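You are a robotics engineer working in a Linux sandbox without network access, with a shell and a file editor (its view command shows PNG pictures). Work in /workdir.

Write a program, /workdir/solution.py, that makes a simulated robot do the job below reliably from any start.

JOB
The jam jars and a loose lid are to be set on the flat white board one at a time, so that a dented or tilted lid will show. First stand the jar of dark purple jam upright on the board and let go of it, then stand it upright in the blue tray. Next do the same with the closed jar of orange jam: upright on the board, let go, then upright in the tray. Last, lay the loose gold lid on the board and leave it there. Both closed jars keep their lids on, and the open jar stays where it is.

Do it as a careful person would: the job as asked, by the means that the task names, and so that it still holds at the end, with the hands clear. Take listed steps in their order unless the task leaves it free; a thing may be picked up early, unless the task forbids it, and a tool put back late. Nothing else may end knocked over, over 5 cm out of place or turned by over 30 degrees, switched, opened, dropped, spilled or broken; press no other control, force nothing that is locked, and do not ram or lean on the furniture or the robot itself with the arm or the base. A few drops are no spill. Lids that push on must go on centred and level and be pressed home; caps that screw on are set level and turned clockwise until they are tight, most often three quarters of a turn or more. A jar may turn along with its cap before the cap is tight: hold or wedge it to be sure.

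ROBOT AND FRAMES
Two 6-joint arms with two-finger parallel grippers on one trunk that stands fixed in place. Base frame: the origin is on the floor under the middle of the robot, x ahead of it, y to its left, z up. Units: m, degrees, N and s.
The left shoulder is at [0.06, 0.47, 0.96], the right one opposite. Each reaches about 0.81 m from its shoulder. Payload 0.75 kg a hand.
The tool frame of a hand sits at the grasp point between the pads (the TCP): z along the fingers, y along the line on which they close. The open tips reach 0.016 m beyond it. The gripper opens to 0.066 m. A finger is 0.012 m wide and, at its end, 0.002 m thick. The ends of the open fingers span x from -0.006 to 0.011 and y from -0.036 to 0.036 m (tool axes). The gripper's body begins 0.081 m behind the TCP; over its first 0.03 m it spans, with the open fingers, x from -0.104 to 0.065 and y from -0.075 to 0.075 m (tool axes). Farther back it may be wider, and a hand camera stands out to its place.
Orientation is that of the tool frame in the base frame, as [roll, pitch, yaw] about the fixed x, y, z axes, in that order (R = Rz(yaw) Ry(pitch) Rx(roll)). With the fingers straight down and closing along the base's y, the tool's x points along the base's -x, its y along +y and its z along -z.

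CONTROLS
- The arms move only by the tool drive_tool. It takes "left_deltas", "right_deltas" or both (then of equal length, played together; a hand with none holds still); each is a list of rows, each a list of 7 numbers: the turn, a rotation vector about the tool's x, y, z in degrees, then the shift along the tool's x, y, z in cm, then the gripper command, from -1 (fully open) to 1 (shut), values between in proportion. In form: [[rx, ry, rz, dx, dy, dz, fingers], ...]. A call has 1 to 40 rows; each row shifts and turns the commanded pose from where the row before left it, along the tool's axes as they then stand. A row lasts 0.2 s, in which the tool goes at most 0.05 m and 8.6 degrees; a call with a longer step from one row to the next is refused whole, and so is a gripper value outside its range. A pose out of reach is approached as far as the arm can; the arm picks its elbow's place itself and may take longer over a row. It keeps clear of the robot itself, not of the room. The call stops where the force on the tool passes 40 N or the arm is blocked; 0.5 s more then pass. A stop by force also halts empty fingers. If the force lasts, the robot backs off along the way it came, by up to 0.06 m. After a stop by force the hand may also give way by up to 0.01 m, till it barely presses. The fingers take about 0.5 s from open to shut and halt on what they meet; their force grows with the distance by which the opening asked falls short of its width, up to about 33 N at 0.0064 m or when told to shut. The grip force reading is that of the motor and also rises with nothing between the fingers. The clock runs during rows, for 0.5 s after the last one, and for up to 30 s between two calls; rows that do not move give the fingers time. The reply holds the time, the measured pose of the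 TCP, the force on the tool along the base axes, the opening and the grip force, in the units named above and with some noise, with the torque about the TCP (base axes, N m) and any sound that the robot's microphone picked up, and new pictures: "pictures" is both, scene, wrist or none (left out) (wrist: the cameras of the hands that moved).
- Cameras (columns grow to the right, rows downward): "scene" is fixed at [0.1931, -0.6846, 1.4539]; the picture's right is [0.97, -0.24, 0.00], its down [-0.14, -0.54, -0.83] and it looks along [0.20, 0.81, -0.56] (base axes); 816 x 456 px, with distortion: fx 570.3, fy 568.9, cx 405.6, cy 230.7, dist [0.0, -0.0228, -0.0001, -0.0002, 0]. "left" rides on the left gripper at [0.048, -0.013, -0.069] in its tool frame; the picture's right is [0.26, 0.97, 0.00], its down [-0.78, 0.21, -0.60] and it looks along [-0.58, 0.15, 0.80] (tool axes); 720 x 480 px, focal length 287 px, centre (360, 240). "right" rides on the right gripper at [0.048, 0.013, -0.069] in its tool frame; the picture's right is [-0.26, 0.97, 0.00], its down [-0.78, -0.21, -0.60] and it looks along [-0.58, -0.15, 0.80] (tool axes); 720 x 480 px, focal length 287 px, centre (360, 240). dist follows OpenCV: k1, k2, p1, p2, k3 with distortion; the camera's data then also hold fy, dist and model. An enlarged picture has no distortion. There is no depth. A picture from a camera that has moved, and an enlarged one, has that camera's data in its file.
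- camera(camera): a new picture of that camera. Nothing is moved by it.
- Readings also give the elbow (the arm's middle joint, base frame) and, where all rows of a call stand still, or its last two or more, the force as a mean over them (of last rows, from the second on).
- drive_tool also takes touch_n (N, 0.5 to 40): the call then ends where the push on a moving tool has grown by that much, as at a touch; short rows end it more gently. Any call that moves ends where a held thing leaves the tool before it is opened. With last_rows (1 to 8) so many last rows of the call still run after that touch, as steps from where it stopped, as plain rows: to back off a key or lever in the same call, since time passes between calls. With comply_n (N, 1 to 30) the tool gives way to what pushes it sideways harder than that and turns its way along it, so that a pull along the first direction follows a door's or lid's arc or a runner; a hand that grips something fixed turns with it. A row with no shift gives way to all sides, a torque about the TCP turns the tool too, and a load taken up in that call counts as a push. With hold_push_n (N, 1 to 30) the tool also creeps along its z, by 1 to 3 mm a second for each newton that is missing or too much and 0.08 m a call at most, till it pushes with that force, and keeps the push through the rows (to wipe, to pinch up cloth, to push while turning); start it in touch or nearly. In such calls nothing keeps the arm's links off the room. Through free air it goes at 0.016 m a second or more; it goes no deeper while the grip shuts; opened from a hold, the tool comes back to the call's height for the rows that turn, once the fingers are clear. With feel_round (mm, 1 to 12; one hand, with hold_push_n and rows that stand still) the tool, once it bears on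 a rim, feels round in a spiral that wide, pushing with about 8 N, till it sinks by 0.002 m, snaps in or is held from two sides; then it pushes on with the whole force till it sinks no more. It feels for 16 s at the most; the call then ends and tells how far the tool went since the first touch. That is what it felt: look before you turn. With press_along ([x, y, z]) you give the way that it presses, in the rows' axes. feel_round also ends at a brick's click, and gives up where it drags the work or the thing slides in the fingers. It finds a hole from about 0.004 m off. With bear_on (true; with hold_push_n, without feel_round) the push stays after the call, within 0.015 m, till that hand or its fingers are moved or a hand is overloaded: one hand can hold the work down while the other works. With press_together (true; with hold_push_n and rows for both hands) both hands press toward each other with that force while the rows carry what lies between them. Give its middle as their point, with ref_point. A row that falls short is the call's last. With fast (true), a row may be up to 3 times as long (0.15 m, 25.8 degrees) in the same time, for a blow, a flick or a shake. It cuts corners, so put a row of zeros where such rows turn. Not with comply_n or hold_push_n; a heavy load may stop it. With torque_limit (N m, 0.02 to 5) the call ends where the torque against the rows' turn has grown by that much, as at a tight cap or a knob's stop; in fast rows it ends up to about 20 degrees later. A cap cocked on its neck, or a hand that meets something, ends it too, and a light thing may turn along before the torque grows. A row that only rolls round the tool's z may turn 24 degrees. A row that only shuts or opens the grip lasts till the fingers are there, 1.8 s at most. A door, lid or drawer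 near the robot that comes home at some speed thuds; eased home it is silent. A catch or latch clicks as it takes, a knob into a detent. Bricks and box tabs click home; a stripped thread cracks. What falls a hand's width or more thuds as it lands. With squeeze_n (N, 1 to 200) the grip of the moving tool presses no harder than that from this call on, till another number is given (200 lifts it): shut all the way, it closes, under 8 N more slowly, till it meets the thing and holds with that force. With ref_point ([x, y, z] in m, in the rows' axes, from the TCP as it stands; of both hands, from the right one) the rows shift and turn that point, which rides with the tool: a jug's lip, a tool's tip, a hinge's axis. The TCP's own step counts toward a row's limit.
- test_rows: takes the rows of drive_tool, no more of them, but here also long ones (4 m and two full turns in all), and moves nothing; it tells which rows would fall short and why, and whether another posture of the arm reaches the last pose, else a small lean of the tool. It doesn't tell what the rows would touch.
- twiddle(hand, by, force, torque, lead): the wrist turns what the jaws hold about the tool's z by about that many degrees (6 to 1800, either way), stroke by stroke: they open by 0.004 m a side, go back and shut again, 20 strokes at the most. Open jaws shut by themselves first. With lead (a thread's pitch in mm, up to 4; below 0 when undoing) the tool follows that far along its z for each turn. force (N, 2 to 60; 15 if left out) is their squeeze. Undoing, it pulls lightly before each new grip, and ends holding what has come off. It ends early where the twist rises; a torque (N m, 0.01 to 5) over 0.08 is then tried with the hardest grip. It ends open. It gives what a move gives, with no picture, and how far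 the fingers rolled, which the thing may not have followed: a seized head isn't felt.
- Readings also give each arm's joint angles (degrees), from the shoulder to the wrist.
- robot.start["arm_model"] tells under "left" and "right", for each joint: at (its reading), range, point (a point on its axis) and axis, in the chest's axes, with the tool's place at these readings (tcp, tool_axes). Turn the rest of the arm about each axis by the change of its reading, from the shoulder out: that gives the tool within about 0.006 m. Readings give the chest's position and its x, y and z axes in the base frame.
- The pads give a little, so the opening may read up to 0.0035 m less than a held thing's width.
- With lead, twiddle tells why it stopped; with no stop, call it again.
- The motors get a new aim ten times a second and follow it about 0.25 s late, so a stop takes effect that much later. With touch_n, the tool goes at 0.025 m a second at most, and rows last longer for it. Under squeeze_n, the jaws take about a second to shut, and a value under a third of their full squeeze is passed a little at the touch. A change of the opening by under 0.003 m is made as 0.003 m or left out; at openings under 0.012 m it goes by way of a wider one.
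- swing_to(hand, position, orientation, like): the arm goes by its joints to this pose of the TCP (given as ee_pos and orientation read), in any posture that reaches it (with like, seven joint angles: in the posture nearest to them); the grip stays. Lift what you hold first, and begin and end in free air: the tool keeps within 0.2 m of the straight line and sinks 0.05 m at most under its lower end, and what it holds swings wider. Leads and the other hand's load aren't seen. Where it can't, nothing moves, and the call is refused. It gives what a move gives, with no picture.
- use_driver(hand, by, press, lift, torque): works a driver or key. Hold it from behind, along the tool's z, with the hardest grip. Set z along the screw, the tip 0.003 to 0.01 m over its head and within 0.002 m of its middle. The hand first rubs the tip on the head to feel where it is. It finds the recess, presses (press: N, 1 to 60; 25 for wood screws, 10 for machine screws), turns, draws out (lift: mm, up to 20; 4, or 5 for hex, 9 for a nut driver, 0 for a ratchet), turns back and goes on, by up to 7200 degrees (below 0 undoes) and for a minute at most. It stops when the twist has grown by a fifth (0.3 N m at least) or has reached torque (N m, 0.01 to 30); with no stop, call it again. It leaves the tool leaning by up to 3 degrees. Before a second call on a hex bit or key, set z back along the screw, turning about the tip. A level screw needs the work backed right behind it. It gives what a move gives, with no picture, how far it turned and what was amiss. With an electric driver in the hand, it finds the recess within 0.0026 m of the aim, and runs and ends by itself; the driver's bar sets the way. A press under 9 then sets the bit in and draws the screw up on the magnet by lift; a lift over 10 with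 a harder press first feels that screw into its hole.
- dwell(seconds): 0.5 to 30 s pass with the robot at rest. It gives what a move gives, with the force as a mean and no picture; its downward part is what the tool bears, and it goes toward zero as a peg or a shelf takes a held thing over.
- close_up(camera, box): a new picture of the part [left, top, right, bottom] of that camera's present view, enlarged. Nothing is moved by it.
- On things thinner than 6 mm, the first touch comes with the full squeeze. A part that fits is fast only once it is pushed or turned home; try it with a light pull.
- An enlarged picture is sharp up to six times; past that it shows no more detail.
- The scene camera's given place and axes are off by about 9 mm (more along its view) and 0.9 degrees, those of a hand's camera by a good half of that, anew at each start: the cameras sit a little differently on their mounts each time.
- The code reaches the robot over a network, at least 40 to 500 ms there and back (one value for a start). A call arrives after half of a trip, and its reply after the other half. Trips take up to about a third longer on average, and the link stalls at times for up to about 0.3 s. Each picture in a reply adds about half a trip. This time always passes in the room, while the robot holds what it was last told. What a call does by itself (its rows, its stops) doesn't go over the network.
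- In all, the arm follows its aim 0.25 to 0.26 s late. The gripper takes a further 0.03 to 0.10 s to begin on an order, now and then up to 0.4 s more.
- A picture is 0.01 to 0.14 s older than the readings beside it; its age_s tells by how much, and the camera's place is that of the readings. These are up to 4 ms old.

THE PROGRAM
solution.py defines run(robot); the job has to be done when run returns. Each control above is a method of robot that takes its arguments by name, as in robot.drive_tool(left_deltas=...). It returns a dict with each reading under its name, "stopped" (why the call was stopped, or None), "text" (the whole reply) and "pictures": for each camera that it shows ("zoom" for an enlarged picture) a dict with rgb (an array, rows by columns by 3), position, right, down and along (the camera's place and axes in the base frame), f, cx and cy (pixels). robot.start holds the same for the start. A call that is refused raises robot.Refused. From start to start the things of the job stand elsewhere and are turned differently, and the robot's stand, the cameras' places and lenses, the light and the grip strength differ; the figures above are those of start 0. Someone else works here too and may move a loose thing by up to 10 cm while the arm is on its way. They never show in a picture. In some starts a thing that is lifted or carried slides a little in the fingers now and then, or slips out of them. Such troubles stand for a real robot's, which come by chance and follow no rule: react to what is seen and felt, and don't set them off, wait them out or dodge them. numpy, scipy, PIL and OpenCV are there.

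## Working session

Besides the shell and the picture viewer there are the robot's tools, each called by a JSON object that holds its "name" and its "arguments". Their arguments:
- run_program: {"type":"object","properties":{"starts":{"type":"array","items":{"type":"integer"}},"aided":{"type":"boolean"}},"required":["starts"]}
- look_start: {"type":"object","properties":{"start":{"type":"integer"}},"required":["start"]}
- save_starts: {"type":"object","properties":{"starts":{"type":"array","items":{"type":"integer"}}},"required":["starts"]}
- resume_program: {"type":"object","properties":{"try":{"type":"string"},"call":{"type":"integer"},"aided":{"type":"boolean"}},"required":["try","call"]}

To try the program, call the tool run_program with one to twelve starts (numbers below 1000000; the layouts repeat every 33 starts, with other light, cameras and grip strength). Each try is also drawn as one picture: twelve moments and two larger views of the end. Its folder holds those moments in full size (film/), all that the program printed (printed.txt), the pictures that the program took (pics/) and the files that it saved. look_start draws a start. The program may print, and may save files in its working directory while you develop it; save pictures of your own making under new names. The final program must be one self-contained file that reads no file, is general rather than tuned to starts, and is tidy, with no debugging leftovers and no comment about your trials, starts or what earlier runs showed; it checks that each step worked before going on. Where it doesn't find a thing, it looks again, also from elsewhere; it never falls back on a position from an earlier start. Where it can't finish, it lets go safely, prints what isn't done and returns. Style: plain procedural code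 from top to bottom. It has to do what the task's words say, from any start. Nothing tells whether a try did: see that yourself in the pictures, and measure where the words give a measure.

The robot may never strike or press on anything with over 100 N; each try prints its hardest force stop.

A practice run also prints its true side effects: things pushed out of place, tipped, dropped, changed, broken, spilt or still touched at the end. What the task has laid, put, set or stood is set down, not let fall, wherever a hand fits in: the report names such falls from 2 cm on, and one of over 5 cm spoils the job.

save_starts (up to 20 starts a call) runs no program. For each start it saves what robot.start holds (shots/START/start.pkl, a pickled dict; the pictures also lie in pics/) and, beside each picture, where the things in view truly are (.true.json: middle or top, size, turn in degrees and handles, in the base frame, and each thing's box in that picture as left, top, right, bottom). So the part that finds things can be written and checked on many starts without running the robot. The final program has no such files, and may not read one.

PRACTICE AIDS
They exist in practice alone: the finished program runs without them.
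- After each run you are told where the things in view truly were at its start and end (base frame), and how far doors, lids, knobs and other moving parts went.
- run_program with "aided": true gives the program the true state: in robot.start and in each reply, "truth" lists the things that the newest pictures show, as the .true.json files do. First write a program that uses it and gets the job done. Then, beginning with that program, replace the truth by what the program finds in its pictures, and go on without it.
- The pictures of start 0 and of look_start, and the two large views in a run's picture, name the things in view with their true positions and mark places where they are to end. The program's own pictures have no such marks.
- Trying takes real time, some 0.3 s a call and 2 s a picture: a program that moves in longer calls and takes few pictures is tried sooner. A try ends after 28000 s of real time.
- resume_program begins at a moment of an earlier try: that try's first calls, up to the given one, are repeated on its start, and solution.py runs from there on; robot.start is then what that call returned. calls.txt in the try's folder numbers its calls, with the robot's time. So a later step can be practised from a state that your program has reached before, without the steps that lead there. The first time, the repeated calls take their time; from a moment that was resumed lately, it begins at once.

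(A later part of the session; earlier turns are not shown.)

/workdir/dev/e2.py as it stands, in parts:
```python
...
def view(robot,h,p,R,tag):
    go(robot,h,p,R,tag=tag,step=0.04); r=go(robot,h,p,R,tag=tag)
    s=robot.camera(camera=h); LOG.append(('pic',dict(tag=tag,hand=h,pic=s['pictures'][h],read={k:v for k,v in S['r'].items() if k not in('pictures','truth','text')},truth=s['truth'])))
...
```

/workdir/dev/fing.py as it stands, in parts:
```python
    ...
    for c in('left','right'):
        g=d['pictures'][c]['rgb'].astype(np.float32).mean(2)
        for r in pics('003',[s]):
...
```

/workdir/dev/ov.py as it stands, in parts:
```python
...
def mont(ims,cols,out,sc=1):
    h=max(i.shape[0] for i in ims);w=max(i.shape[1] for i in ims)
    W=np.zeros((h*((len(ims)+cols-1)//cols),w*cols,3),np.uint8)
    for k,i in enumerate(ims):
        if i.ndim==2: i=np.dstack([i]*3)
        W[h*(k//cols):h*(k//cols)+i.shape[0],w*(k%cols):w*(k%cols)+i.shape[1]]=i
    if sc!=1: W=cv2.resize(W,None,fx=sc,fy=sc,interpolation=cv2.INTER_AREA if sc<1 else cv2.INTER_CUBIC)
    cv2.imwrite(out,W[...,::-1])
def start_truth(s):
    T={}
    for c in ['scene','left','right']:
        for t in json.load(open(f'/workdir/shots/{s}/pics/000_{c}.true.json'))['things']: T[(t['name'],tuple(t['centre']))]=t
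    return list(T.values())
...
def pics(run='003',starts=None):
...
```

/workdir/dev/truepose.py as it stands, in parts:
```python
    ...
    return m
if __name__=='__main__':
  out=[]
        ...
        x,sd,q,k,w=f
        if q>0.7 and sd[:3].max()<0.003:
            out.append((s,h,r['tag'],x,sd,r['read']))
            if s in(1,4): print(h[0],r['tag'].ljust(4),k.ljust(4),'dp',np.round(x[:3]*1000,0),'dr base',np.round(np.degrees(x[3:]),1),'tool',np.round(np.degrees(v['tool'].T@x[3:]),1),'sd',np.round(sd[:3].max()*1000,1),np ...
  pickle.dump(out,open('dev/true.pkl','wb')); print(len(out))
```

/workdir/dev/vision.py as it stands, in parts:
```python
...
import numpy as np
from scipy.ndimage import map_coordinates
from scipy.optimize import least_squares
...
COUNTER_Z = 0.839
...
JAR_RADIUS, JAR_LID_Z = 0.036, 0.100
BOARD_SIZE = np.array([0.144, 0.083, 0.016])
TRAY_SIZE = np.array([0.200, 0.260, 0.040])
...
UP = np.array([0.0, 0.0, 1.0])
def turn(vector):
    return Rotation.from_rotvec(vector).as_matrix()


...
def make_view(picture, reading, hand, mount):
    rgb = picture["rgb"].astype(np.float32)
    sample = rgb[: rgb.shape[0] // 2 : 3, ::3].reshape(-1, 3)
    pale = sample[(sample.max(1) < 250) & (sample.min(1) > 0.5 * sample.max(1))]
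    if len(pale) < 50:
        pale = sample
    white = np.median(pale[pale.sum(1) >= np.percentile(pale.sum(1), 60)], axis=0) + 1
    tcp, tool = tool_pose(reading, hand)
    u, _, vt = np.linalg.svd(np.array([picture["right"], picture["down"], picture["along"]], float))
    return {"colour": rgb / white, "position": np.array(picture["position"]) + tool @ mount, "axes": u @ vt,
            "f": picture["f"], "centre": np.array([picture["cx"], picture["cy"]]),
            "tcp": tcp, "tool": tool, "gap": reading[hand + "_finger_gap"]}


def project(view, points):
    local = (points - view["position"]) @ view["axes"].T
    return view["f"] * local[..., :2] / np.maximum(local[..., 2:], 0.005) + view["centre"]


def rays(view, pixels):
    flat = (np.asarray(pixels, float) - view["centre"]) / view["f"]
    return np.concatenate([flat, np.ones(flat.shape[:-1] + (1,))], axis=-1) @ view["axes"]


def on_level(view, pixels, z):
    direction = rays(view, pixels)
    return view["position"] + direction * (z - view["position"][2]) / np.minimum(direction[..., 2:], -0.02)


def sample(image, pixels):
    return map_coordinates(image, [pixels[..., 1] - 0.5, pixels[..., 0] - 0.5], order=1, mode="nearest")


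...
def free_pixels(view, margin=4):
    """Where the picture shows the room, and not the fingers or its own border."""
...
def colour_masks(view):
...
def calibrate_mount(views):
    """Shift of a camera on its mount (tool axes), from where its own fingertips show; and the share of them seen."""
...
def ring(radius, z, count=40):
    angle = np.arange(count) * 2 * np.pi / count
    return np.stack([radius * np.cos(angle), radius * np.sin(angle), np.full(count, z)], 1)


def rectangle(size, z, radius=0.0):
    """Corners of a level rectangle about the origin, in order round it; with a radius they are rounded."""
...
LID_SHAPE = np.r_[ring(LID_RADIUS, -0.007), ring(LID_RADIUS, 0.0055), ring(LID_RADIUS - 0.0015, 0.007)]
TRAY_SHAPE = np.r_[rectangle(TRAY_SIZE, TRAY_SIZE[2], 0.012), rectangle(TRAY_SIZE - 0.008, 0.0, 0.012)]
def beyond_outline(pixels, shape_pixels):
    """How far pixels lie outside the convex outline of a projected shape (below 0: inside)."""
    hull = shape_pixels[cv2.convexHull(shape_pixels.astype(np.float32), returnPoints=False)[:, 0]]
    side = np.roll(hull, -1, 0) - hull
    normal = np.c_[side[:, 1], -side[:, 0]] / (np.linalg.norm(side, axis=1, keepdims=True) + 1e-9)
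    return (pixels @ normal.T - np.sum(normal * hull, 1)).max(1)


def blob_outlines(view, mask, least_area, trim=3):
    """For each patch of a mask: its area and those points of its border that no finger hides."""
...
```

View /workdir/m0.png

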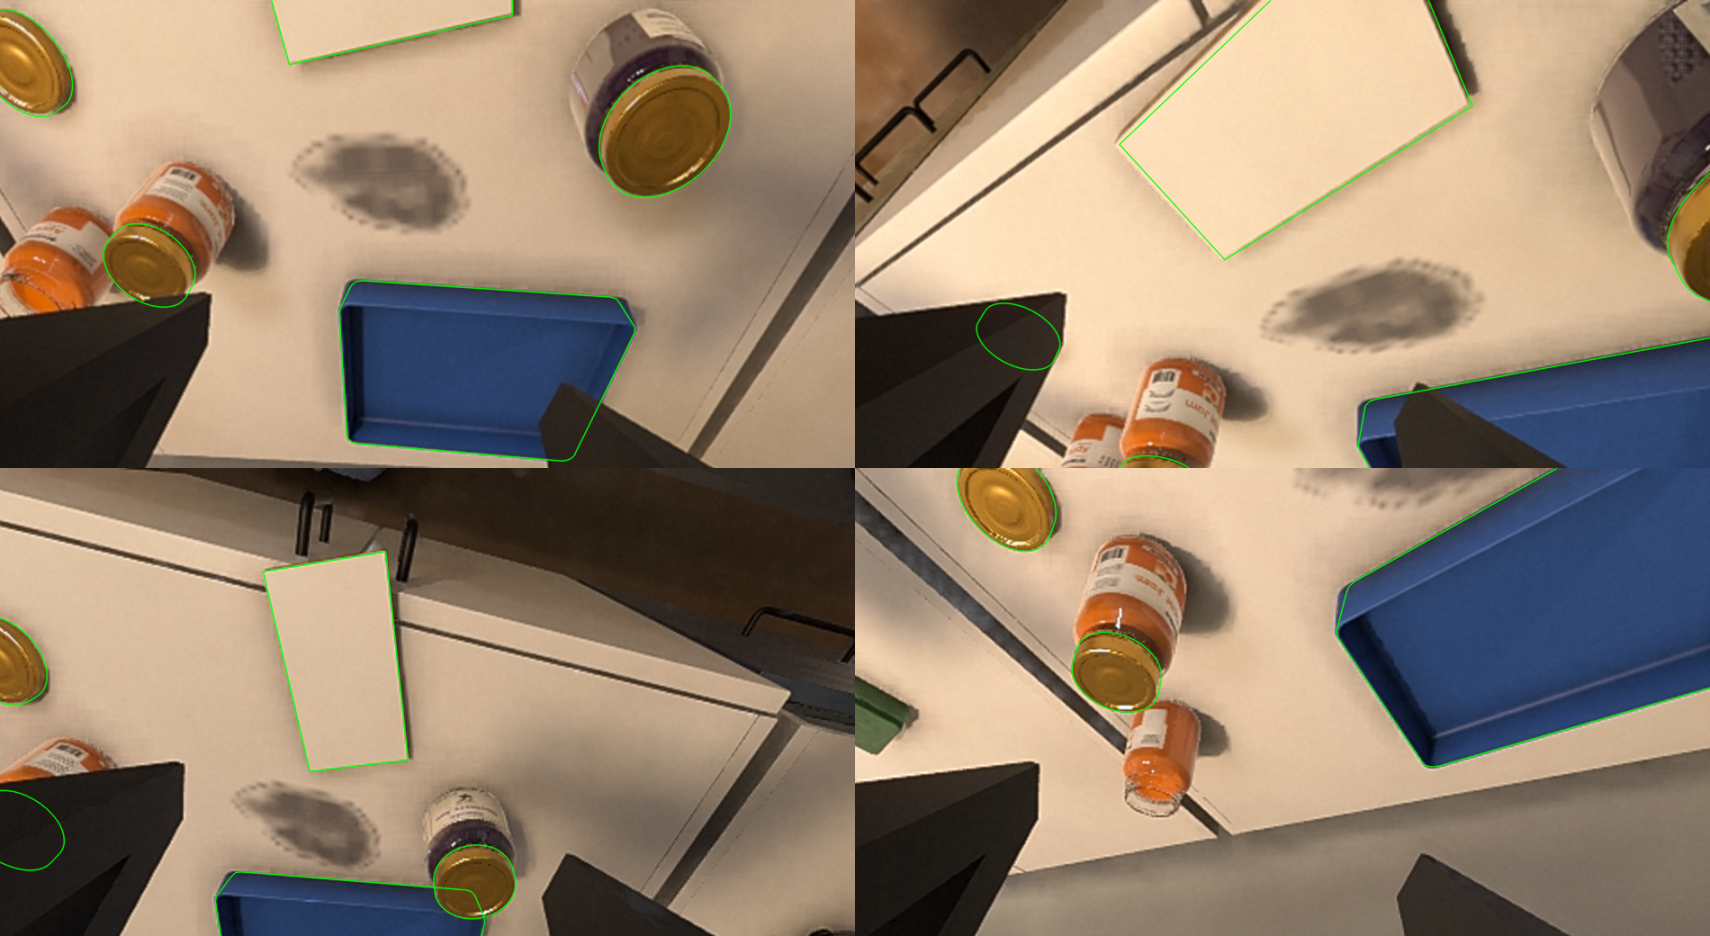

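```bash
cd /workdir; sed -i 's/if q>0.7 and sd\[:3\].max()<0.003:/if q>0.45 and sd[:3].max()<0.0035:/; s/if s in(1,4)/if s in()/' dev/truepose.py; python3 dev/truepose.py >/dev/null; cat > dev/t.py <<'E'
import sys; sys.path.insert(0,'dev')
from truepose import *
D=pickle.load(open('dev/true.pkl','rb'))
def fk(am,q):
    # returns tcp, axes, and joint points/axes
    P=np.array(am['point'],float);A=np.array(am['axis'],float);t=np.array(am['tcp'],float);R=np.array(am['tool_axes'],float).T
    for j in range(7):
        if j==2: continue
        M=turn(A[j]/np.linalg.norm(A[j])*np.radians(q[j]-am['at'][j])); o=P[j].copy()
        P[j:]=(P[j:]-o)@M.T+o;A[j:]=A[j:]@M.T;t=M@(t-o)+o;R=M@R
    return t,R,P,A
for s in(1,2,3,4,5,7):
    d=pickle.load(open(f'shots/{s}/start.pkl','rb'))
    for h in('left','right'):
        E=[e for e in D if e[0]==s and e[1]==h]; J=[];Y=[];W=[];TL=[]
        for _,_,tag,x,sd,rd in E:
            t,R,P,A=fk(d['arm_model'][h],rd[h+'_joint angles'])
            J.append(np.array([np.r_[np.cross(A[j],t-P[j]),A[j]] for j in(0,1,3,4,5,6)]).T); Y.append(x);TL.append(np.r_[R.T@x[:3]*1000,np.degrees(R.T@x[3:])])
        J=np.array(J);Y=np.array(Y);TL=np.array(TL); w=np.array([1/0.0015]*3+[1/0.006]*3)
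        q=np.linalg.lstsq((J*w[:,None]).reshape(-1,6),(Y*w).ravel(),rcond=None)[0]; r=Y-J@q
        f=lambda a:np.round(a,1).tolist()
        print(s,h[0],len(E),'dp mean',f(Y[:,:3].mean(0)*1000),'sd',f(Y[:,:3].std(0)*1000),'rot(tool)',f(TL[:,3:].mean(0)),'sd',f(TL[:,3:].std(0)),'| joints',f(np.degrees(q)),'res',f(np.sqrt((r**2).mean(0))*[1000,1000,1000,57,57,57]))
E
python3 dev/t.py
```

```text
1 l 4 dp mean [-1.8, 2.2, 1.8] sd [0.8, 1.0, 0.6] rot(tool) [1.1, 0.2, 0.8] sd [0.5, 0.1, 0.8] | joints [-0.7, -0.5, 0.3, 1.8, 0.2, -2.2] res [0.8, 0.7, 0.9, 0.2, 0.3, 0.2]
1 r 8 dp mean [-4.2, 5.8, 2.8] sd [3.3, 7.1, 2.6] rot(tool) [1.6, -1.4, -0.8] sd [1.4, 1.1, 2.2] | joints [2.1, -0.3, 0.4, -4.6, -1.2, 3.8] res [2.3, 7.6, 2.9, 0.5, 0.3, 1.0]
2 l 5 dp mean [-1.5, -0.6, 2.7] sd [1.2, 1.5, 1.1] rot(tool) [0.0, 0.1, -0.5] sd [0.3, 0.1, 0.1] | joints [0.1, -0.3, -0.1, 0.1, 0.3, 0.6] res [1.6, 1.3, 1.3, 0.3, 0.1, 0.2]
2 r 7 dp mean [-1.8, 1.1, 2.2] sd [1.4, 1.0, 1.7] rot(tool) [0.8, 0.5, -0.9] sd [0.7, 0.4, 1.0] | joints [0.9, 0.1, -0.6, -2.1, 1.1, 1.0] res [0.9, 1.9, 1.6, 0.2, 0.2, 0.3]
3 l 5 dp mean [-2.7, -0.7, 3.3] sd [1.2, 1.5, 2.0] rot(tool) [0.9, -0.4, 0.1] sd [0.4, 0.3, 0.5] | joints [-0.0, -0.7, 0.4, 1.0, -0.6, -0.6] res [1.9, 1.3, 2.5, 0.2, 0.2, 0.2]
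3 r 6 dp mean [0.9, -5.9, 1.0] sd [0.8, 1.7, 1.3] rot(tool) [-0.4, 1.7, 4.3] sd [0.3, 0.3, 0.7] | joints [-0.8, -0.0, -0.7, 1.2, 2.4, 2.7] res [1.3, 2.3, 1.8, 0.1, 0.4, 0.7]
4 l 5 dp mean [-2.7, 1.6, 2.6] sd [0.9, 3.5, 0.8] rot(tool) [0.8, -0.4, -4.8] sd [0.9, 0.4, 1.3] | joints [-0.9, -0.8, 0.6, 2.5, -0.4, 2.6] res [1.3, 2.5, 1.3, 0.3, 0.2, 0.5]
4 r 5 dp mean [-4.0, 1.2, 6.9] sd [1.8, 0.7, 1.3] rot(tool) [-0.5, -0.8, 0.4] sd [0.7, 0.3, 0.3] | joints [0.3, -1.0, 0.4, 0.6, -0.1, 0.1] res [1.4, 0.6, 2.0, 0.3, 0.5, 0.5]
5 l 4 dp mean [2.2, 3.3, -2.0] sd [2.6, 0.9, 1.2] rot(tool) [-0.8, 1.5, 0.8] sd [0.6, 0.1, 0.7] | joints [0.1, 0.3, -0.5, -2.1, 1.6, 0.8] res [1.3, 0.9, 0.9, 0.1, 0.2, 0.3]
5 r 8 dp mean [1.3, -1.3, -1.2] sd [1.1, 1.1, 1.9] rot(tool) [0.6, 1.6, -2.2] sd [0.8, 0.7, 0.9] | joints [0.3, 0.9, -1.2, -1.6, 2.0, -1.0] res [0.8, 1.5, 1.4, 0.4, 0.4, 0.4]
7 l 5 dp mean [-5.1, -5.9, 6.2] sd [1.1, 3.7, 2.8] rot(tool) [0.1, -2.9, 2.6] sd [0.4, 0.1, 0.2] | joints [1.1, -1.7, 1.8, -0.3, -3.1, -1.5] res [1.7, 3.7, 2.9, 0.4, 0.1, 0.4]
7 r 7 dp mean [1.9, -1.9, 1.0] sd [1.6, 0.7, 1.4] rot(tool) [-0.7, 1.5, 2.3] sd [0.5, 0.3, 0.5] | joints [-0.4, 0.5, -1.3, 0.8, 2.1, 1.4] res [3.2, 0.8, 1.4, 0.4, 0.5, 0.8]
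```

```bash
cd /workdir
cat > dev/vision2.py <<'E'


def fit_lid(view, border, start, tilt_freedom=0.05):
    """Middle and axis of a lid whose outline runs through these pixels, and the share of them that it explains."""
    def misfit(x):
        shape = project(view, LID_SHAPE @ turn([x[3], x[4], 0]).T + x[:3])
        return np.r_[beyond_outline(border, shape) + 0.8, x[3:] / tilt_freedom]

    size = np.ptp(border, axis=0).max()
    x = np.r_[start, 0, 0]
    for softness in (size / 15, 0.7 + size / 300):
        fit = least_squares(misfit, x, x_scale=[1e-3] * 3 + [0.03] * 2, loss="cauchy", f_scale=softness, max_nfev=25)
        x = fit.x
    good = np.abs(fit.fun[:-2]) < 1.3 + size / 100
    offsets = border[good] - project(view, x[:3])
    sectors = np.unique((np.arctan2(offsets[:, 1], offsets[:, 0]) * 12 / np.pi) // 1)
    return {"centre": x[:3], "axis": turn([x[3], x[4], 0]) @ UP, "fit": good.mean(), "seen": len(sectors) / 24}


def filled(view, points):
    mask = np.zeros(view["colour"].shape[:2], np.uint8)
    hull = cv2.convexHull(np.clip(project(view, points), -3000, 3000).astype(np.float32))
    cv2.fillConvexPoly(mask, np.int32(hull), 1)
    return (mask & free_pixels(view)) > 0


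def jam_colour(view, masks, lid_centre):
    """Which jam shows in the jar under a lid, if any."""
    body = np.r_[ring(JAR_RADIUS - 0.003, -JAR_LID_Z + 0.005), ring(JAR_RADIUS - 0.003, -0.02)] + lid_centre
    region = filled(view, body) & ~filled(view, LID_SHAPE * 1.08 + lid_centre)
    if region.sum() < 60:
        return None
    orange, purple = masks["orange"][region].mean(), masks["purple"][region].mean()
    if orange > 0.15 and orange > 2 * purple:
        return "orange"
    return "purple" if purple > 0.06 and purple > 2 * orange else None


def find_lids(view):
    """All gold lids in a view; 'kind' is purple or orange for a lid on a jar, loose for a low one, else None."""
    masks = colour_masks(view)
    lids = []
    for contour, border in blob_outlines(view, masks["gold"], 250, trim=5):
        hull = cv2.convexHull(contour.astype(np.float32))
        directions = rays(view, hull[:, 0])
        directions /= np.linalg.norm(directions, axis=1, keepdims=True)
        cosines = directions @ directions.T
        a, b = np.unravel_index(cosines.argmin(), cosines.shape)
        middle = rays(view, (contour.min(0) + contour.max(0)) / 2)
        distance = 0.031 / np.sin(np.arccos(cosines[a, b]) / 2)
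        start = view["position"] + middle / np.linalg.norm(middle) * distance
        if not COUNTER_Z - 0.2 < start[2] < COUNTER_Z + 0.3 or distance > 0.8:
            continue
        lid = fit_lid(view, border, start)
        region = filled(view, LID_SHAPE + lid["centre"])
        height = lid["centre"][2] - COUNTER_Z
        if lid["fit"] < 0.55 or lid["seen"] < 0.45 or not -0.04 < height < 0.25 or masks["gold"][region].mean() < 0.5:
            continue
        lid["kind"] = "loose" if height < 0.055 else jam_colour(view, masks, lid["centre"])
        lids.append(lid)
    return lids


def placed(shape, pose):
    """Points of a shape that stands on the counter at (x, y, heading), raised by pose[3] and tipped by pose[4:]."""
    tip = turn([pose[4], pose[5], 0]) if len(pose) > 3 else np.eye(3)
    rise = pose[3] if len(pose) > 3 else 0
    return shape @ (tip @ turn(UP * pose[2])).T + [pose[0], pose[1], COUNTER_Z + rise]


def find_tray(view, slack):
    """Pose of the blue tray; slack says how far (m) the counter may lie off where the view expects it."""
    patches = list(blob_outlines(view, colour_masks(view)["blue"], 400))
    patches = [(c, b) for c, b in patches if 0.25 < on_level(view, c.mean(0), COUNTER_Z + 0.02)[0] < 1.0
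               and abs(on_level(view, c.mean(0), COUNTER_Z + 0.02)[1]) < 0.6]
    if not patches:
        return None
    contour, border = (np.concatenate(part) for part in zip(*patches))
    border = border[beyond_outline(border, contour) > -2.5]
    if len(border) < 30:
        return None
    floor = on_level(view, contour, COUNTER_Z + 0.02)[:, :2]
    middle, _, angle = cv2.minAreaRect(floor.astype(np.float32))

    def misfit(pose):
        outside = beyond_outline(border, project(view, placed(TRAY_SHAPE, pose))) + 0.5
        return np.r_[np.where(outside > 0, 2 * outside, outside), np.array(pose[3:]) * [3, 0.8, 0.8] / slack]

    fits = []
    for heading in np.radians(angle + np.array([0, 90])):
        pose = np.r_[middle, heading, 0, 0, 0]
        for softness in (8, 1):
            fit = least_squares(misfit, pose, x_scale=[1e-3, 1e-3, 0.01, 1e-3, 0.01, 0.01], loss="cauchy",
                                f_scale=softness, max_nfev=25)
            pose = fit.x
        fits.append(fit)
    fit = min(fits, key=lambda f: f.cost)
    good = np.abs(fit.fun[:-3]) < 2.5
    inward = (on_level(view, border[good], COUNTER_Z + 0.02) - [*fit.x[:2], 0]) @ turn(UP * fit.x[2])
    sides = [np.sum((sign * inward[:, k] > TRAY_SIZE[k] / 2 - 0.035) & (np.abs(inward[:, 1 - k]) < TRAY_SIZE[1 - k] / 2 - 0.03))
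             for k in (0, 1) for sign in (-1, 1)]
    if good.mean() < 0.65 or sorted(sides)[1] < 4:
        return None
    return {"pose": fit.x, "points": placed(rectangle(TRAY_SIZE, TRAY_SIZE[2]), fit.x), "whole": min(sides) >= 4}


def shade_and_cover(view):
    """Log brightness, where the view shows pale surfaces, and the picture's grain."""
    shade = np.log(view["colour"] + 0.03).mean(2)
    masks = colour_masks(view)
    dark = cv2.GaussianBlur(view["colour"].max(2), (0, 0), 1) < 0.3
    things = (dark | (masks["gold"] + masks["orange"] + masks["blue"] > 0)).astype(np.uint8)
    things = cv2.dilate(cv2.morphologyEx(things, cv2.MORPH_OPEN, np.ones((13, 13), np.uint8)), np.ones((5, 5), np.uint8))
    pale = free_pixels(view) * (1 - things)
    detail = cv2.GaussianBlur(shade, (0, 0), 1) - cv2.GaussianBlur(shade, (0, 0), 2.5)
    return shade, pale.astype(np.float32), np.percentile(np.abs(detail[pale > 0]), 50) if pale.any() else 1.0


def board_candidates(view, shade, pale, grain, middle, half_width):
    """Poses at which a top view of the counter best shows the four edges of the board round a plain inside."""
    cell = 0.0015
    size = int(2 * (half_width + 0.09) / cell)
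    half = np.round(BOARD_SIZE[:2] / 2 / cell).astype(int)
    taps = np.arange(-8, 9)
    kernel = sum(sign * taps * np.exp(-taps ** 2 / (2 * s * s)) / s ** 3 for sign, s in ((1, 1.0), (-1, 2.5))) * 0.9
    intrinsic = np.array([[view["f"], 0, view["centre"][0] - 0.5], [0, view["f"], view["centre"][1] - 0.5], [0, 0, 1]])
    found = []
    for heading in np.radians(np.arange(0, 180, 3)):
        axes = turn(UP * heading)
        origin = np.r_[middle, COUNTER_Z + BOARD_SIZE[2]] - (axes[:, 0] + axes[:, 1]) * cell * size / 2
        to_picture = intrinsic @ view["axes"] @ np.c_[axes[:, :2] * cell, origin - view["position"]]
        top, shown = (cv2.warpPerspective(image, to_picture, (size, size), flags=cv2.WARP_INVERSE_MAP | cv2.INTER_LINEAR)
                      for image in (shade, pale))
        shown = cv2.erode(shown, np.ones((5, 5), np.uint8))
        sides, clutter = [], 0
        for k in (0, 1):
            order = slice(None, None, 1 - 2 * k)
            step = cv2.sepFilter2D(top, -1, *(kernel, np.ones(13) / 13)[order]) ** 2
            edge = step / (step + (1.2 * grain + 0.002) ** 2)
            clutter = clutter + cv2.blur(edge * shown + 0.35 * (1 - shown), tuple(int(n) for n in 2 * half - 14))
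            line = cv2.blur(edge * shown + 0.4 * (1 - shown), (1, int(2 * half[1 - k] - 10))[order])
            line = cv2.dilate(line, np.ones((1, 5)[order], np.uint8))
            sides += [np.roll(line, sign * half[k], 1 - k) for sign in (-1, 1)]
        score = np.mean(sides, 0) + 0.5 * np.min(sides, 0) - 0.8 * clutter
        score = score[60:-60, 60:-60]
        row, column = np.unravel_index(score.argmax(), score.shape)
        found.append((score.max(), *(origin + axes @ [column + 60, row + 60, 0] * cell)[:2], heading))
    chosen = []
    for _, x, y, heading in sorted(found, reverse=True):
        if all(np.hypot(x - c[0], y - c[1]) > 0.012 or abs(np.sin(heading - c[2])) > 0.2 for c in chosen):
            chosen.append(np.array([x, y, heading, 0, 0, 0]))
    return chosen[:3]


def fit_board(view, shade, pale, grain, pose, slack):
    """Fits the board's top face to the first edges met on the way out from its inside; gives each side's support."""
    along = np.linspace(0.06, 0.94, 60).reshape(5, 12, 1)

    def edges(x, z):
        corners = placed(rectangle(BOARD_SIZE, z), x)
        return project(view, corners[:, None, None] + along * (np.roll(corners, -1, 0) - corners)[:, None, None])

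    for reach in (0.010, 0.005, 0.004):
        points = edges(pose, BOARD_SIZE[2])
        side = points[:, -1, -1] - points[:, 0, 0]
        normals = np.c_[side[:, 1], -side[:, 0]] / np.linalg.norm(side, axis=1, keepdims=True)
        normals *= np.sign(np.sum(normals * (points.mean((1, 2)) - points.mean((0, 1, 2))), 1, keepdims=True))
        span = max(3.0, reach * view["f"] / np.linalg.norm(view["position"] - [*pose[:2], COUNTER_Z]))
        offsets = np.arange(-span - 4, span + 4.1, 0.5)
        lines = points[:, :, :, None] + offsets[:, None] * normals[:, None, None, None]
        profile = sample(cv2.GaussianBlur(shade, (0, 0), 0.7), lines).mean(2)
        step = np.abs((profile[..., 10:-6] - profile[..., 6:-10]) - (profile[..., 16:] - profile[..., :-16]) / 4)
        shown = sample(pale, lines[:, :, :, 4 : len(offsets) // 2 + 2]).min((2, 3)) > 0.5
        peak = step >= maximum_filter1d(step, 7, axis=2)
        peak &= (step > 2.2 * grain + 0.003) & (step > 0.12 * step.max(2, keepdims=True))
        peak[..., [0, -1]] = False
        used = peak.any(2) & shown
        found = points.mean(2) + offsets[8:-8][peak.argmax(2)][..., None] * normals[:, None]

        def misfit(x):
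            top, bottom = (np.sum((found - edges(x, z).mean(2)) * normals[:, None], 2) for z in (BOARD_SIZE[2], 0))
            at_bottom = (bottom < top) & (np.abs(bottom) + 1 < np.abs(top))
            return np.r_[(np.where(at_bottom, np.hypot(bottom, 0.7), top) * used).ravel(), x[3:] * [0.7, 0.2, 0.2] / slack]

        fit = least_squares(misfit, pose, x_scale=[1e-3, 1e-3, 0.01, 1e-3, 0.01, 0.01], loss="cauchy", f_scale=0.7, max_nfev=25)
        pose = fit.x
    good = used & (np.abs(fit.fun[:20].reshape(4, 5)) < 1.2)
    return pose, good.sum(1), shown.sum(1)


def find_board(view, slack, middle=(0.42, 0.05), half_width=0.25):
    """Pose of the white board, looked for round a place."""
    images = shade_and_cover(view)
    fits = [fit_board(view, *images, pose, slack) for pose in board_candidates(view, *images, middle, half_width)]
    pose, good, shown = max(fits, key=lambda fit: fit[1].sum() - 0.5 * fit[2].sum())
    if good.sum() < 11 or good.sum() < 0.72 * shown.sum() or np.sort(good)[1] < 2:
        return None
    return {"pose": pose, "points": placed(rectangle(BOARD_SIZE, BOARD_SIZE[2]), pose), "whole": good.min() >= 2,
            "good": good, "shown": shown}
E
sed -i 's/from scipy.ndimage import map_coordinates/from scipy.ndimage import map_coordinates, maximum_filter1d/' dev/vision.py; cat dev/vision2.py >> dev/vision.py; rm dev/vision2.py
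cat > dev/evalv.py <<'E'
import sys,time; sys.path.insert(0,'dev')
from truepose import *
def dataset():
    for s in range(20):
        d=pickle.load(open(f'shots/{s}/start.pkl','rb')); P=list(pics('003',[s]))
        for h in('left','right'):
            P.append(dict(hand=h,tag='start',pic=d['pictures'][h],read=d,T=start_truth(s),start=s))
        for h in('left','right'):
            vs=[make_view(r['pic'],r['read'],h,np.zeros(3)) for r in P if r['hand']==h and r['tag'] in('park','s1','start')]
            m,q=calibrate_mount(vs)
            if q<0.8: print('mount',s,h,q)
            for r in P:
                if r['hand']==h: yield r,make_view(r['pic'],r['read'],h,m)
def vis(v,X):
    u=project(v,X); f=free_pixels(v); ok=(u[:,0]>0)&(u[:,0]<719)&(u[:,1]>0)&(u[:,1]<479); u=u[ok].astype(int)
    return f[u[:,1],u[:,0]].sum()/len(X)
def dense(X): return np.concatenate([a+(b-a)*np.linspace(0,1,10)[:,None] for a,b in zip(X,np.roll(X,-1,0))])
if __name__=='__main__':
  what=sys.argv[1]; bad=[]; errs=[]; tt=0;n=0
  for r,v in dataset():
    T=r['T']; name=f"{r['start']}{r['hand'][0]} {r['tag']}"; t0=time.time(); n+=1
    if what in('b','t'):
        t=[t for t in T if t['name'][:3]==('mel' if what=='b' else 'har')]
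        if not t: continue
        t=t[0]; pose=[*t['centre'][:2],np.radians(t['yaw'])]; SZ=BOARD_SIZE if what=='b' else TRAY_SIZE
        vs=vis(v,dense(placed(rectangle(SZ,SZ[2]),pose))); f=(find_board if what=='b' else find_tray)(v,0.01)
        im=r['pic']['rgb'].copy(); cv2.putText(im,name,(10,470),0,1,(0,255,0),2)
        if f:
            e=np.linalg.norm(f['pose'][:2]-pose[:2]); a=abs(np.degrees(np.arcsin(np.sin(f['pose'][2]-pose[2])))); errs.append((e,a,f['whole']))
            cv2.polylines(im,[np.int32(project(v,f['points']))],True,(0,255,0),1)
            if e>(0.03 if what=='b' else 0.04) or a>7: print('WRONG',name,round(e,3),round(a),round(vs,2),f['whole'],f.get('good'),f.get('shown')); bad.append(im)
        elif vs>0.8: print('miss',name,round(vs,2)); bad.append(im)
    else:
        L=find_lids(v); im=r['pic']['rgb'].copy(); cv2.putText(im,name,(10,470),0,1,(0,255,0),2); fl=False
        TL=[t for t in T if t['name']=='lid']; kind=lambda t:'loose' if t['centre'][2]<.9 else 'purple' if any(j['name'][:4]=='blue' and np.hypot(*np.subtract(j['centre'],t['centre'])[:2])<.01 for j in T) else 'orange'
        for l in L:
            cv2.polylines(im,[np.int32(cv2.convexHull(project(v,LID_SHAPE+l['centre']).astype(np.float32)))],True,(0,255,0),1)
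            t=min(TL,key=lambda t:np.linalg.norm(l['centre']-t['centre'])); e=np.linalg.norm(l['centre']-t['centre']); d=np.linalg.norm(v['position']-t['centre'])
            errs.append((e,(np.linalg.norm(v['position']-l['centre'])/d-1)*100,d<0.2))
            if e>0.015+0.08*d or l['kind']!=kind(t): print('WRONG',name,round(e,3),round(d,2),l['kind'],kind(t),round(l['fit'],2),round(l['seen'],2)); fl=True
        for t in TL:
            d=np.linalg.norm(v['position']-t['centre'])
            if vis(v,LID_SHAPE*1.3+t['centre'])>0.9 and d<0.55 and not any(np.linalg.norm(l['centre']-t['centre'])<0.06 for l in L): print('miss',name,kind(t),round(d,2)); fl=True
        if fl: bad.append(im)
    tt+=time.time()-t0
  E=np.array(errs); print('n',n,len(E),'time',round(tt/n,2),'median',np.median(E,0),'flag',np.median(E[E[:,2]>0],0), E[E[:,2]>0].std(0))
  if bad: mont(bad[:12],3,'m0.png',0.75)
E
python3 dev/evalv.py b
```

```text
miss 1r s1 0.95
WRONG 2l P2 0.119 74 0.78 True [5 4 2 3] [5 4 2 5]
WRONG 2r s1 0.032 1 0.65 True [5 5 4 3] [5 5 4 3]
WRONG 3l Y1 14.361 20 0.0 True [5 4 3 4] [5 5 5 5]
WRONG 3r s1 0.034 3 1.0 True [5 5 5 5] [5 5 5 5]
WRONG 4l s3 0.287 11 0.0 True [2 5 3 2] [4 5 3 4]
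miss 5l P1 1.0
miss 5l P2 1.0
miss 5l P3 0.85
miss 5r O2 0.95
WRONG 7r s1 0.032 3 0.72 False [2 0 5 4] [2 0 5 5]
mount 8 left 0.7083333333333334
mount 8 right 0.75
mount 9 left 0.6527777777777778
mount 15 left 0.5
n 178 71 time 0.83 median [0.01402626 1.84683857 1.        ] flag [0.01407353 2.24942008 1.        ] [ 2.29507575 12.00098828  0.        ]
```

View /workdir/m0.png

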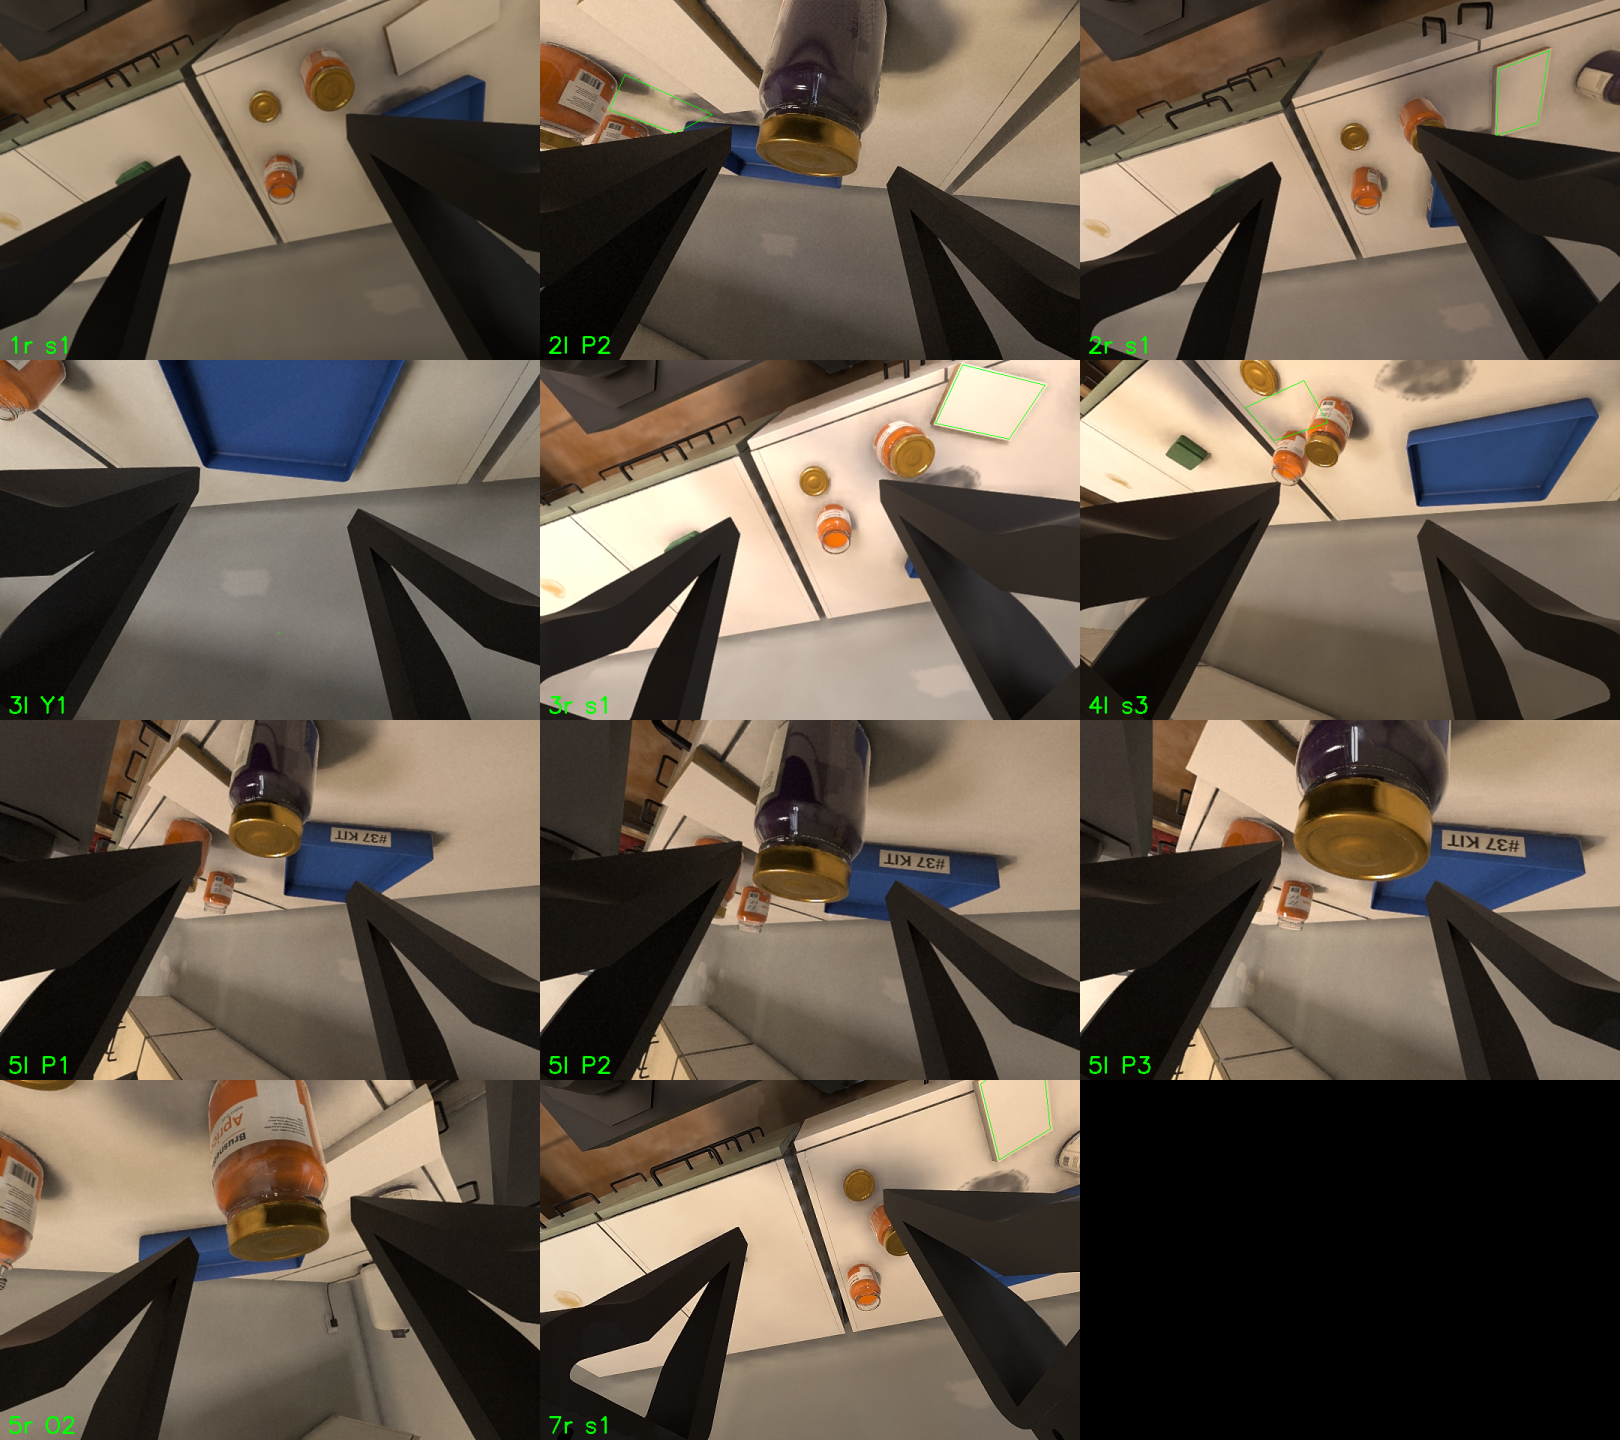

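```bash
cd /workdir; python3 - <<'E'
s=open('dev/vision.py').read()
old=s[s.index("    good = used & (np.abs(fit.fun[:20]"):]
new='''    good = (used & (np.abs(fit.fun[:20].reshape(4, 5)) < 1.2)).sum(1)
    face = filled(view, placed(rectangle(BOARD_SIZE - 0.008, BOARD_SIZE[2]), pose))
    face = (cv2.erode(face.astype(np.uint8), np.ones((7, 7), np.uint8)) * pale) > 0
    if face.sum() < 700 or abs(pose[3]) > 0.03 or np.abs(pose[4:]).max() > 0.14:
        return None
    detail = cv2.GaussianBlur(shade, (0, 0), 1) - cv2.GaussianBlur(shade, (0, 0), 2.5)
    marked = np.mean(np.abs(detail[face]) > 5 * grain + 0.006)
    if good.sum() < 11 or good.sum() < 0.7 * shown.sum() or np.sort(good)[1] < 2 or marked > 0.12:
        return None
    return {"pose": pose, "points": placed(rectangle(BOARD_SIZE, BOARD_SIZE[2]), pose), "whole": good.min() >= 2,
            "score": good.sum() - 0.5 * shown.sum() - 30 * marked, "good": good, "shown": (shown.sum(1), marked)}


def find_board(view, slack, middle=(0.42, 0.05), half_width=0.25):
    """Pose of the white board, looked for round a place."""
    images = shade_and_cover(view)
    fits = [fit_board(view, *images, pose, slack) for pose in board_candidates(view, *images, middle, half_width)]
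    return max((fit for fit in fits if fit), key=lambda fit: fit["score"], default=None)
'''
s=s.replace(old,new)
open('dev/vision.py','w').write(s)
s=open('dev/evalv.py').read()
s=s.replace("errs.append((e,a,f['whole']))","errs.append((e,a,f['whole'],f.get('score',0),f['shown'][1] if 'shown' in f else 0))").replace("0.03 if what=='b' else 0.04","0.04 if what=='b' else 0.05").replace("E[E[:,2]>0].std(0))","E[E[:,2]>0].std(0),np.percentile(E,[2,10,90,98],axis=0).round(3).T.tolist())").replace("mont(bad[:12],3,'m0.png',0.75)","mont(bad[:12],4,f'm_{what}.png',0.6)")
open('dev/evalv.py','w').write(s)
E
(python3 dev/evalv.py b > b.txt &  python3 dev/evalv.py t > t.txt; python3 dev/evalv.py l > l.txt; wait); grep -v mount b.txt t.txt l.txt | cut -c1-330
```

```text
b.txt:miss 1r s1 0.95
b.txt:WRONG 2l P2 0.119 74 0.78 True [5 4 2 3] (array([5, 4, 2, 5]), np.float64(0.11077573196498641))
b.txt:WRONG 4l s3 0.287 11 0.0 True [2 5 3 2] (array([4, 5, 3, 4]), np.float64(0.05142857142857143))
b.txt:miss 5l P1 1.0
b.txt:miss 5l P2 1.0
b.txt:miss 5l P3 0.85
b.txt:miss 5r O2 0.95
b.txt:n 178 71 time 0.89 median [0.01398401 1.72756162 1.         6.5        0.        ] flag [0.01401499 2.10333469 1.         8.         0.        ] [ 0.04792805 12.02850309  0.          1.71477717  0.01985036] [[0.004, 0.007, 0.027, 0.085], [0.182, 0.282, 3.86, 8.852], [0.0, 0.0, 1.0, 1.0], [3.206, 5.0, 9.0, 10.0], [0.0, 0.0,
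t.txt:WRONG 1l Y1 0.05 88 0.72 False None None
t.txt:miss 4r L1 1.0
t.txt:miss 4r L2 1.0
t.txt:WRONG 5r L1 0.064 0 0.6 False None None
t.txt:miss 7r L2 0.9
t.txt:WRONG 10r start 0.1 87 0.52 False None None
t.txt:WRONG 16r start 0.115 88 0.42 False None None
t.txt:n 178 126 time 0.09 median [0.01535957 1.53518729 0.         0.         0.        ] flag [0.01372445 1.56206682 1.         0.         0.        ] [0.01076707 1.17451829 0.         0.         0.        ] [[0.002, 0.004, 0.04, 0.057], [0.04, 0.249, 3.869, 46.501], [0.0, 0.0, 1.0, 1.0], [0.0, 0.0, 0.0, 0.0], [0.0, 0.0, 0.0, 0
l.txt:WRONG 1l s1 0.086 0.45 orange orange 0.69 0.79
l.txt:miss 1l s1 orange 0.45
l.txt:WRONG 1l P1 0.079 0.62 orange loose 0.74 0.79
l.txt:WRONG 2l s2 0.132 0.43 orange orange 0.56 0.67
l.txt:miss 2l s2 orange 0.43
l.txt:WRONG 2l s3 0.116 0.39 orange orange 0.55 0.75
l.txt:miss 2l s3 orange 0.39
l.txt:miss 2l B2 loose 0.44
l.txt:miss 3l s3 loose 0.55
l.txt:WRONG 3l P1 0.081 0.61 orange loose 0.71 0.79
l.txt:WRONG 4l P2 0.196 0.49 loose loose 0.9 0.79
l.txt:WRONG 4l P3 0.153 0.4 loose orange 0.64 0.83
l.txt:WRONG 4r B2 0.042 0.31 purple purple 0.93 1.0
l.txt:WRONG 5l B1 0.056 0.28 orange orange 0.62 0.79
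l.txt:WRONG 5r s1 0.096 0.42 loose purple 0.61 0.96
l.txt:WRONG 5r B1 0.048 0.18 orange orange 0.61 0.67
l.txt:WRONG 7r s2 0.077 0.58 purple purple 0.68 0.83
l.txt:WRONG 7r s3 0.084 0.55 purple purple 1.0 0.75
l.txt:WRONG 8r start 0.01 0.25 None orange 0.89 0.88
l.txt:WRONG 12l start 0.064 0.35 orange orange 0.59 0.75
l.txt:WRONG 13l start 0.008 0.2 None purple 0.79 1.0
l.txt:n 178 223 time 0.08 median [0.01824328 3.6103292  0.        ] flag [0.00799726 3.36711674 1.        ] [0.0063456  3.17532079 0.        ] [[0.004, 0.006, 0.037, 0.092], [-10.19, 1.527, 6.379, 17.402], [0.0, 0.0, 1.0, 1.0]]
```

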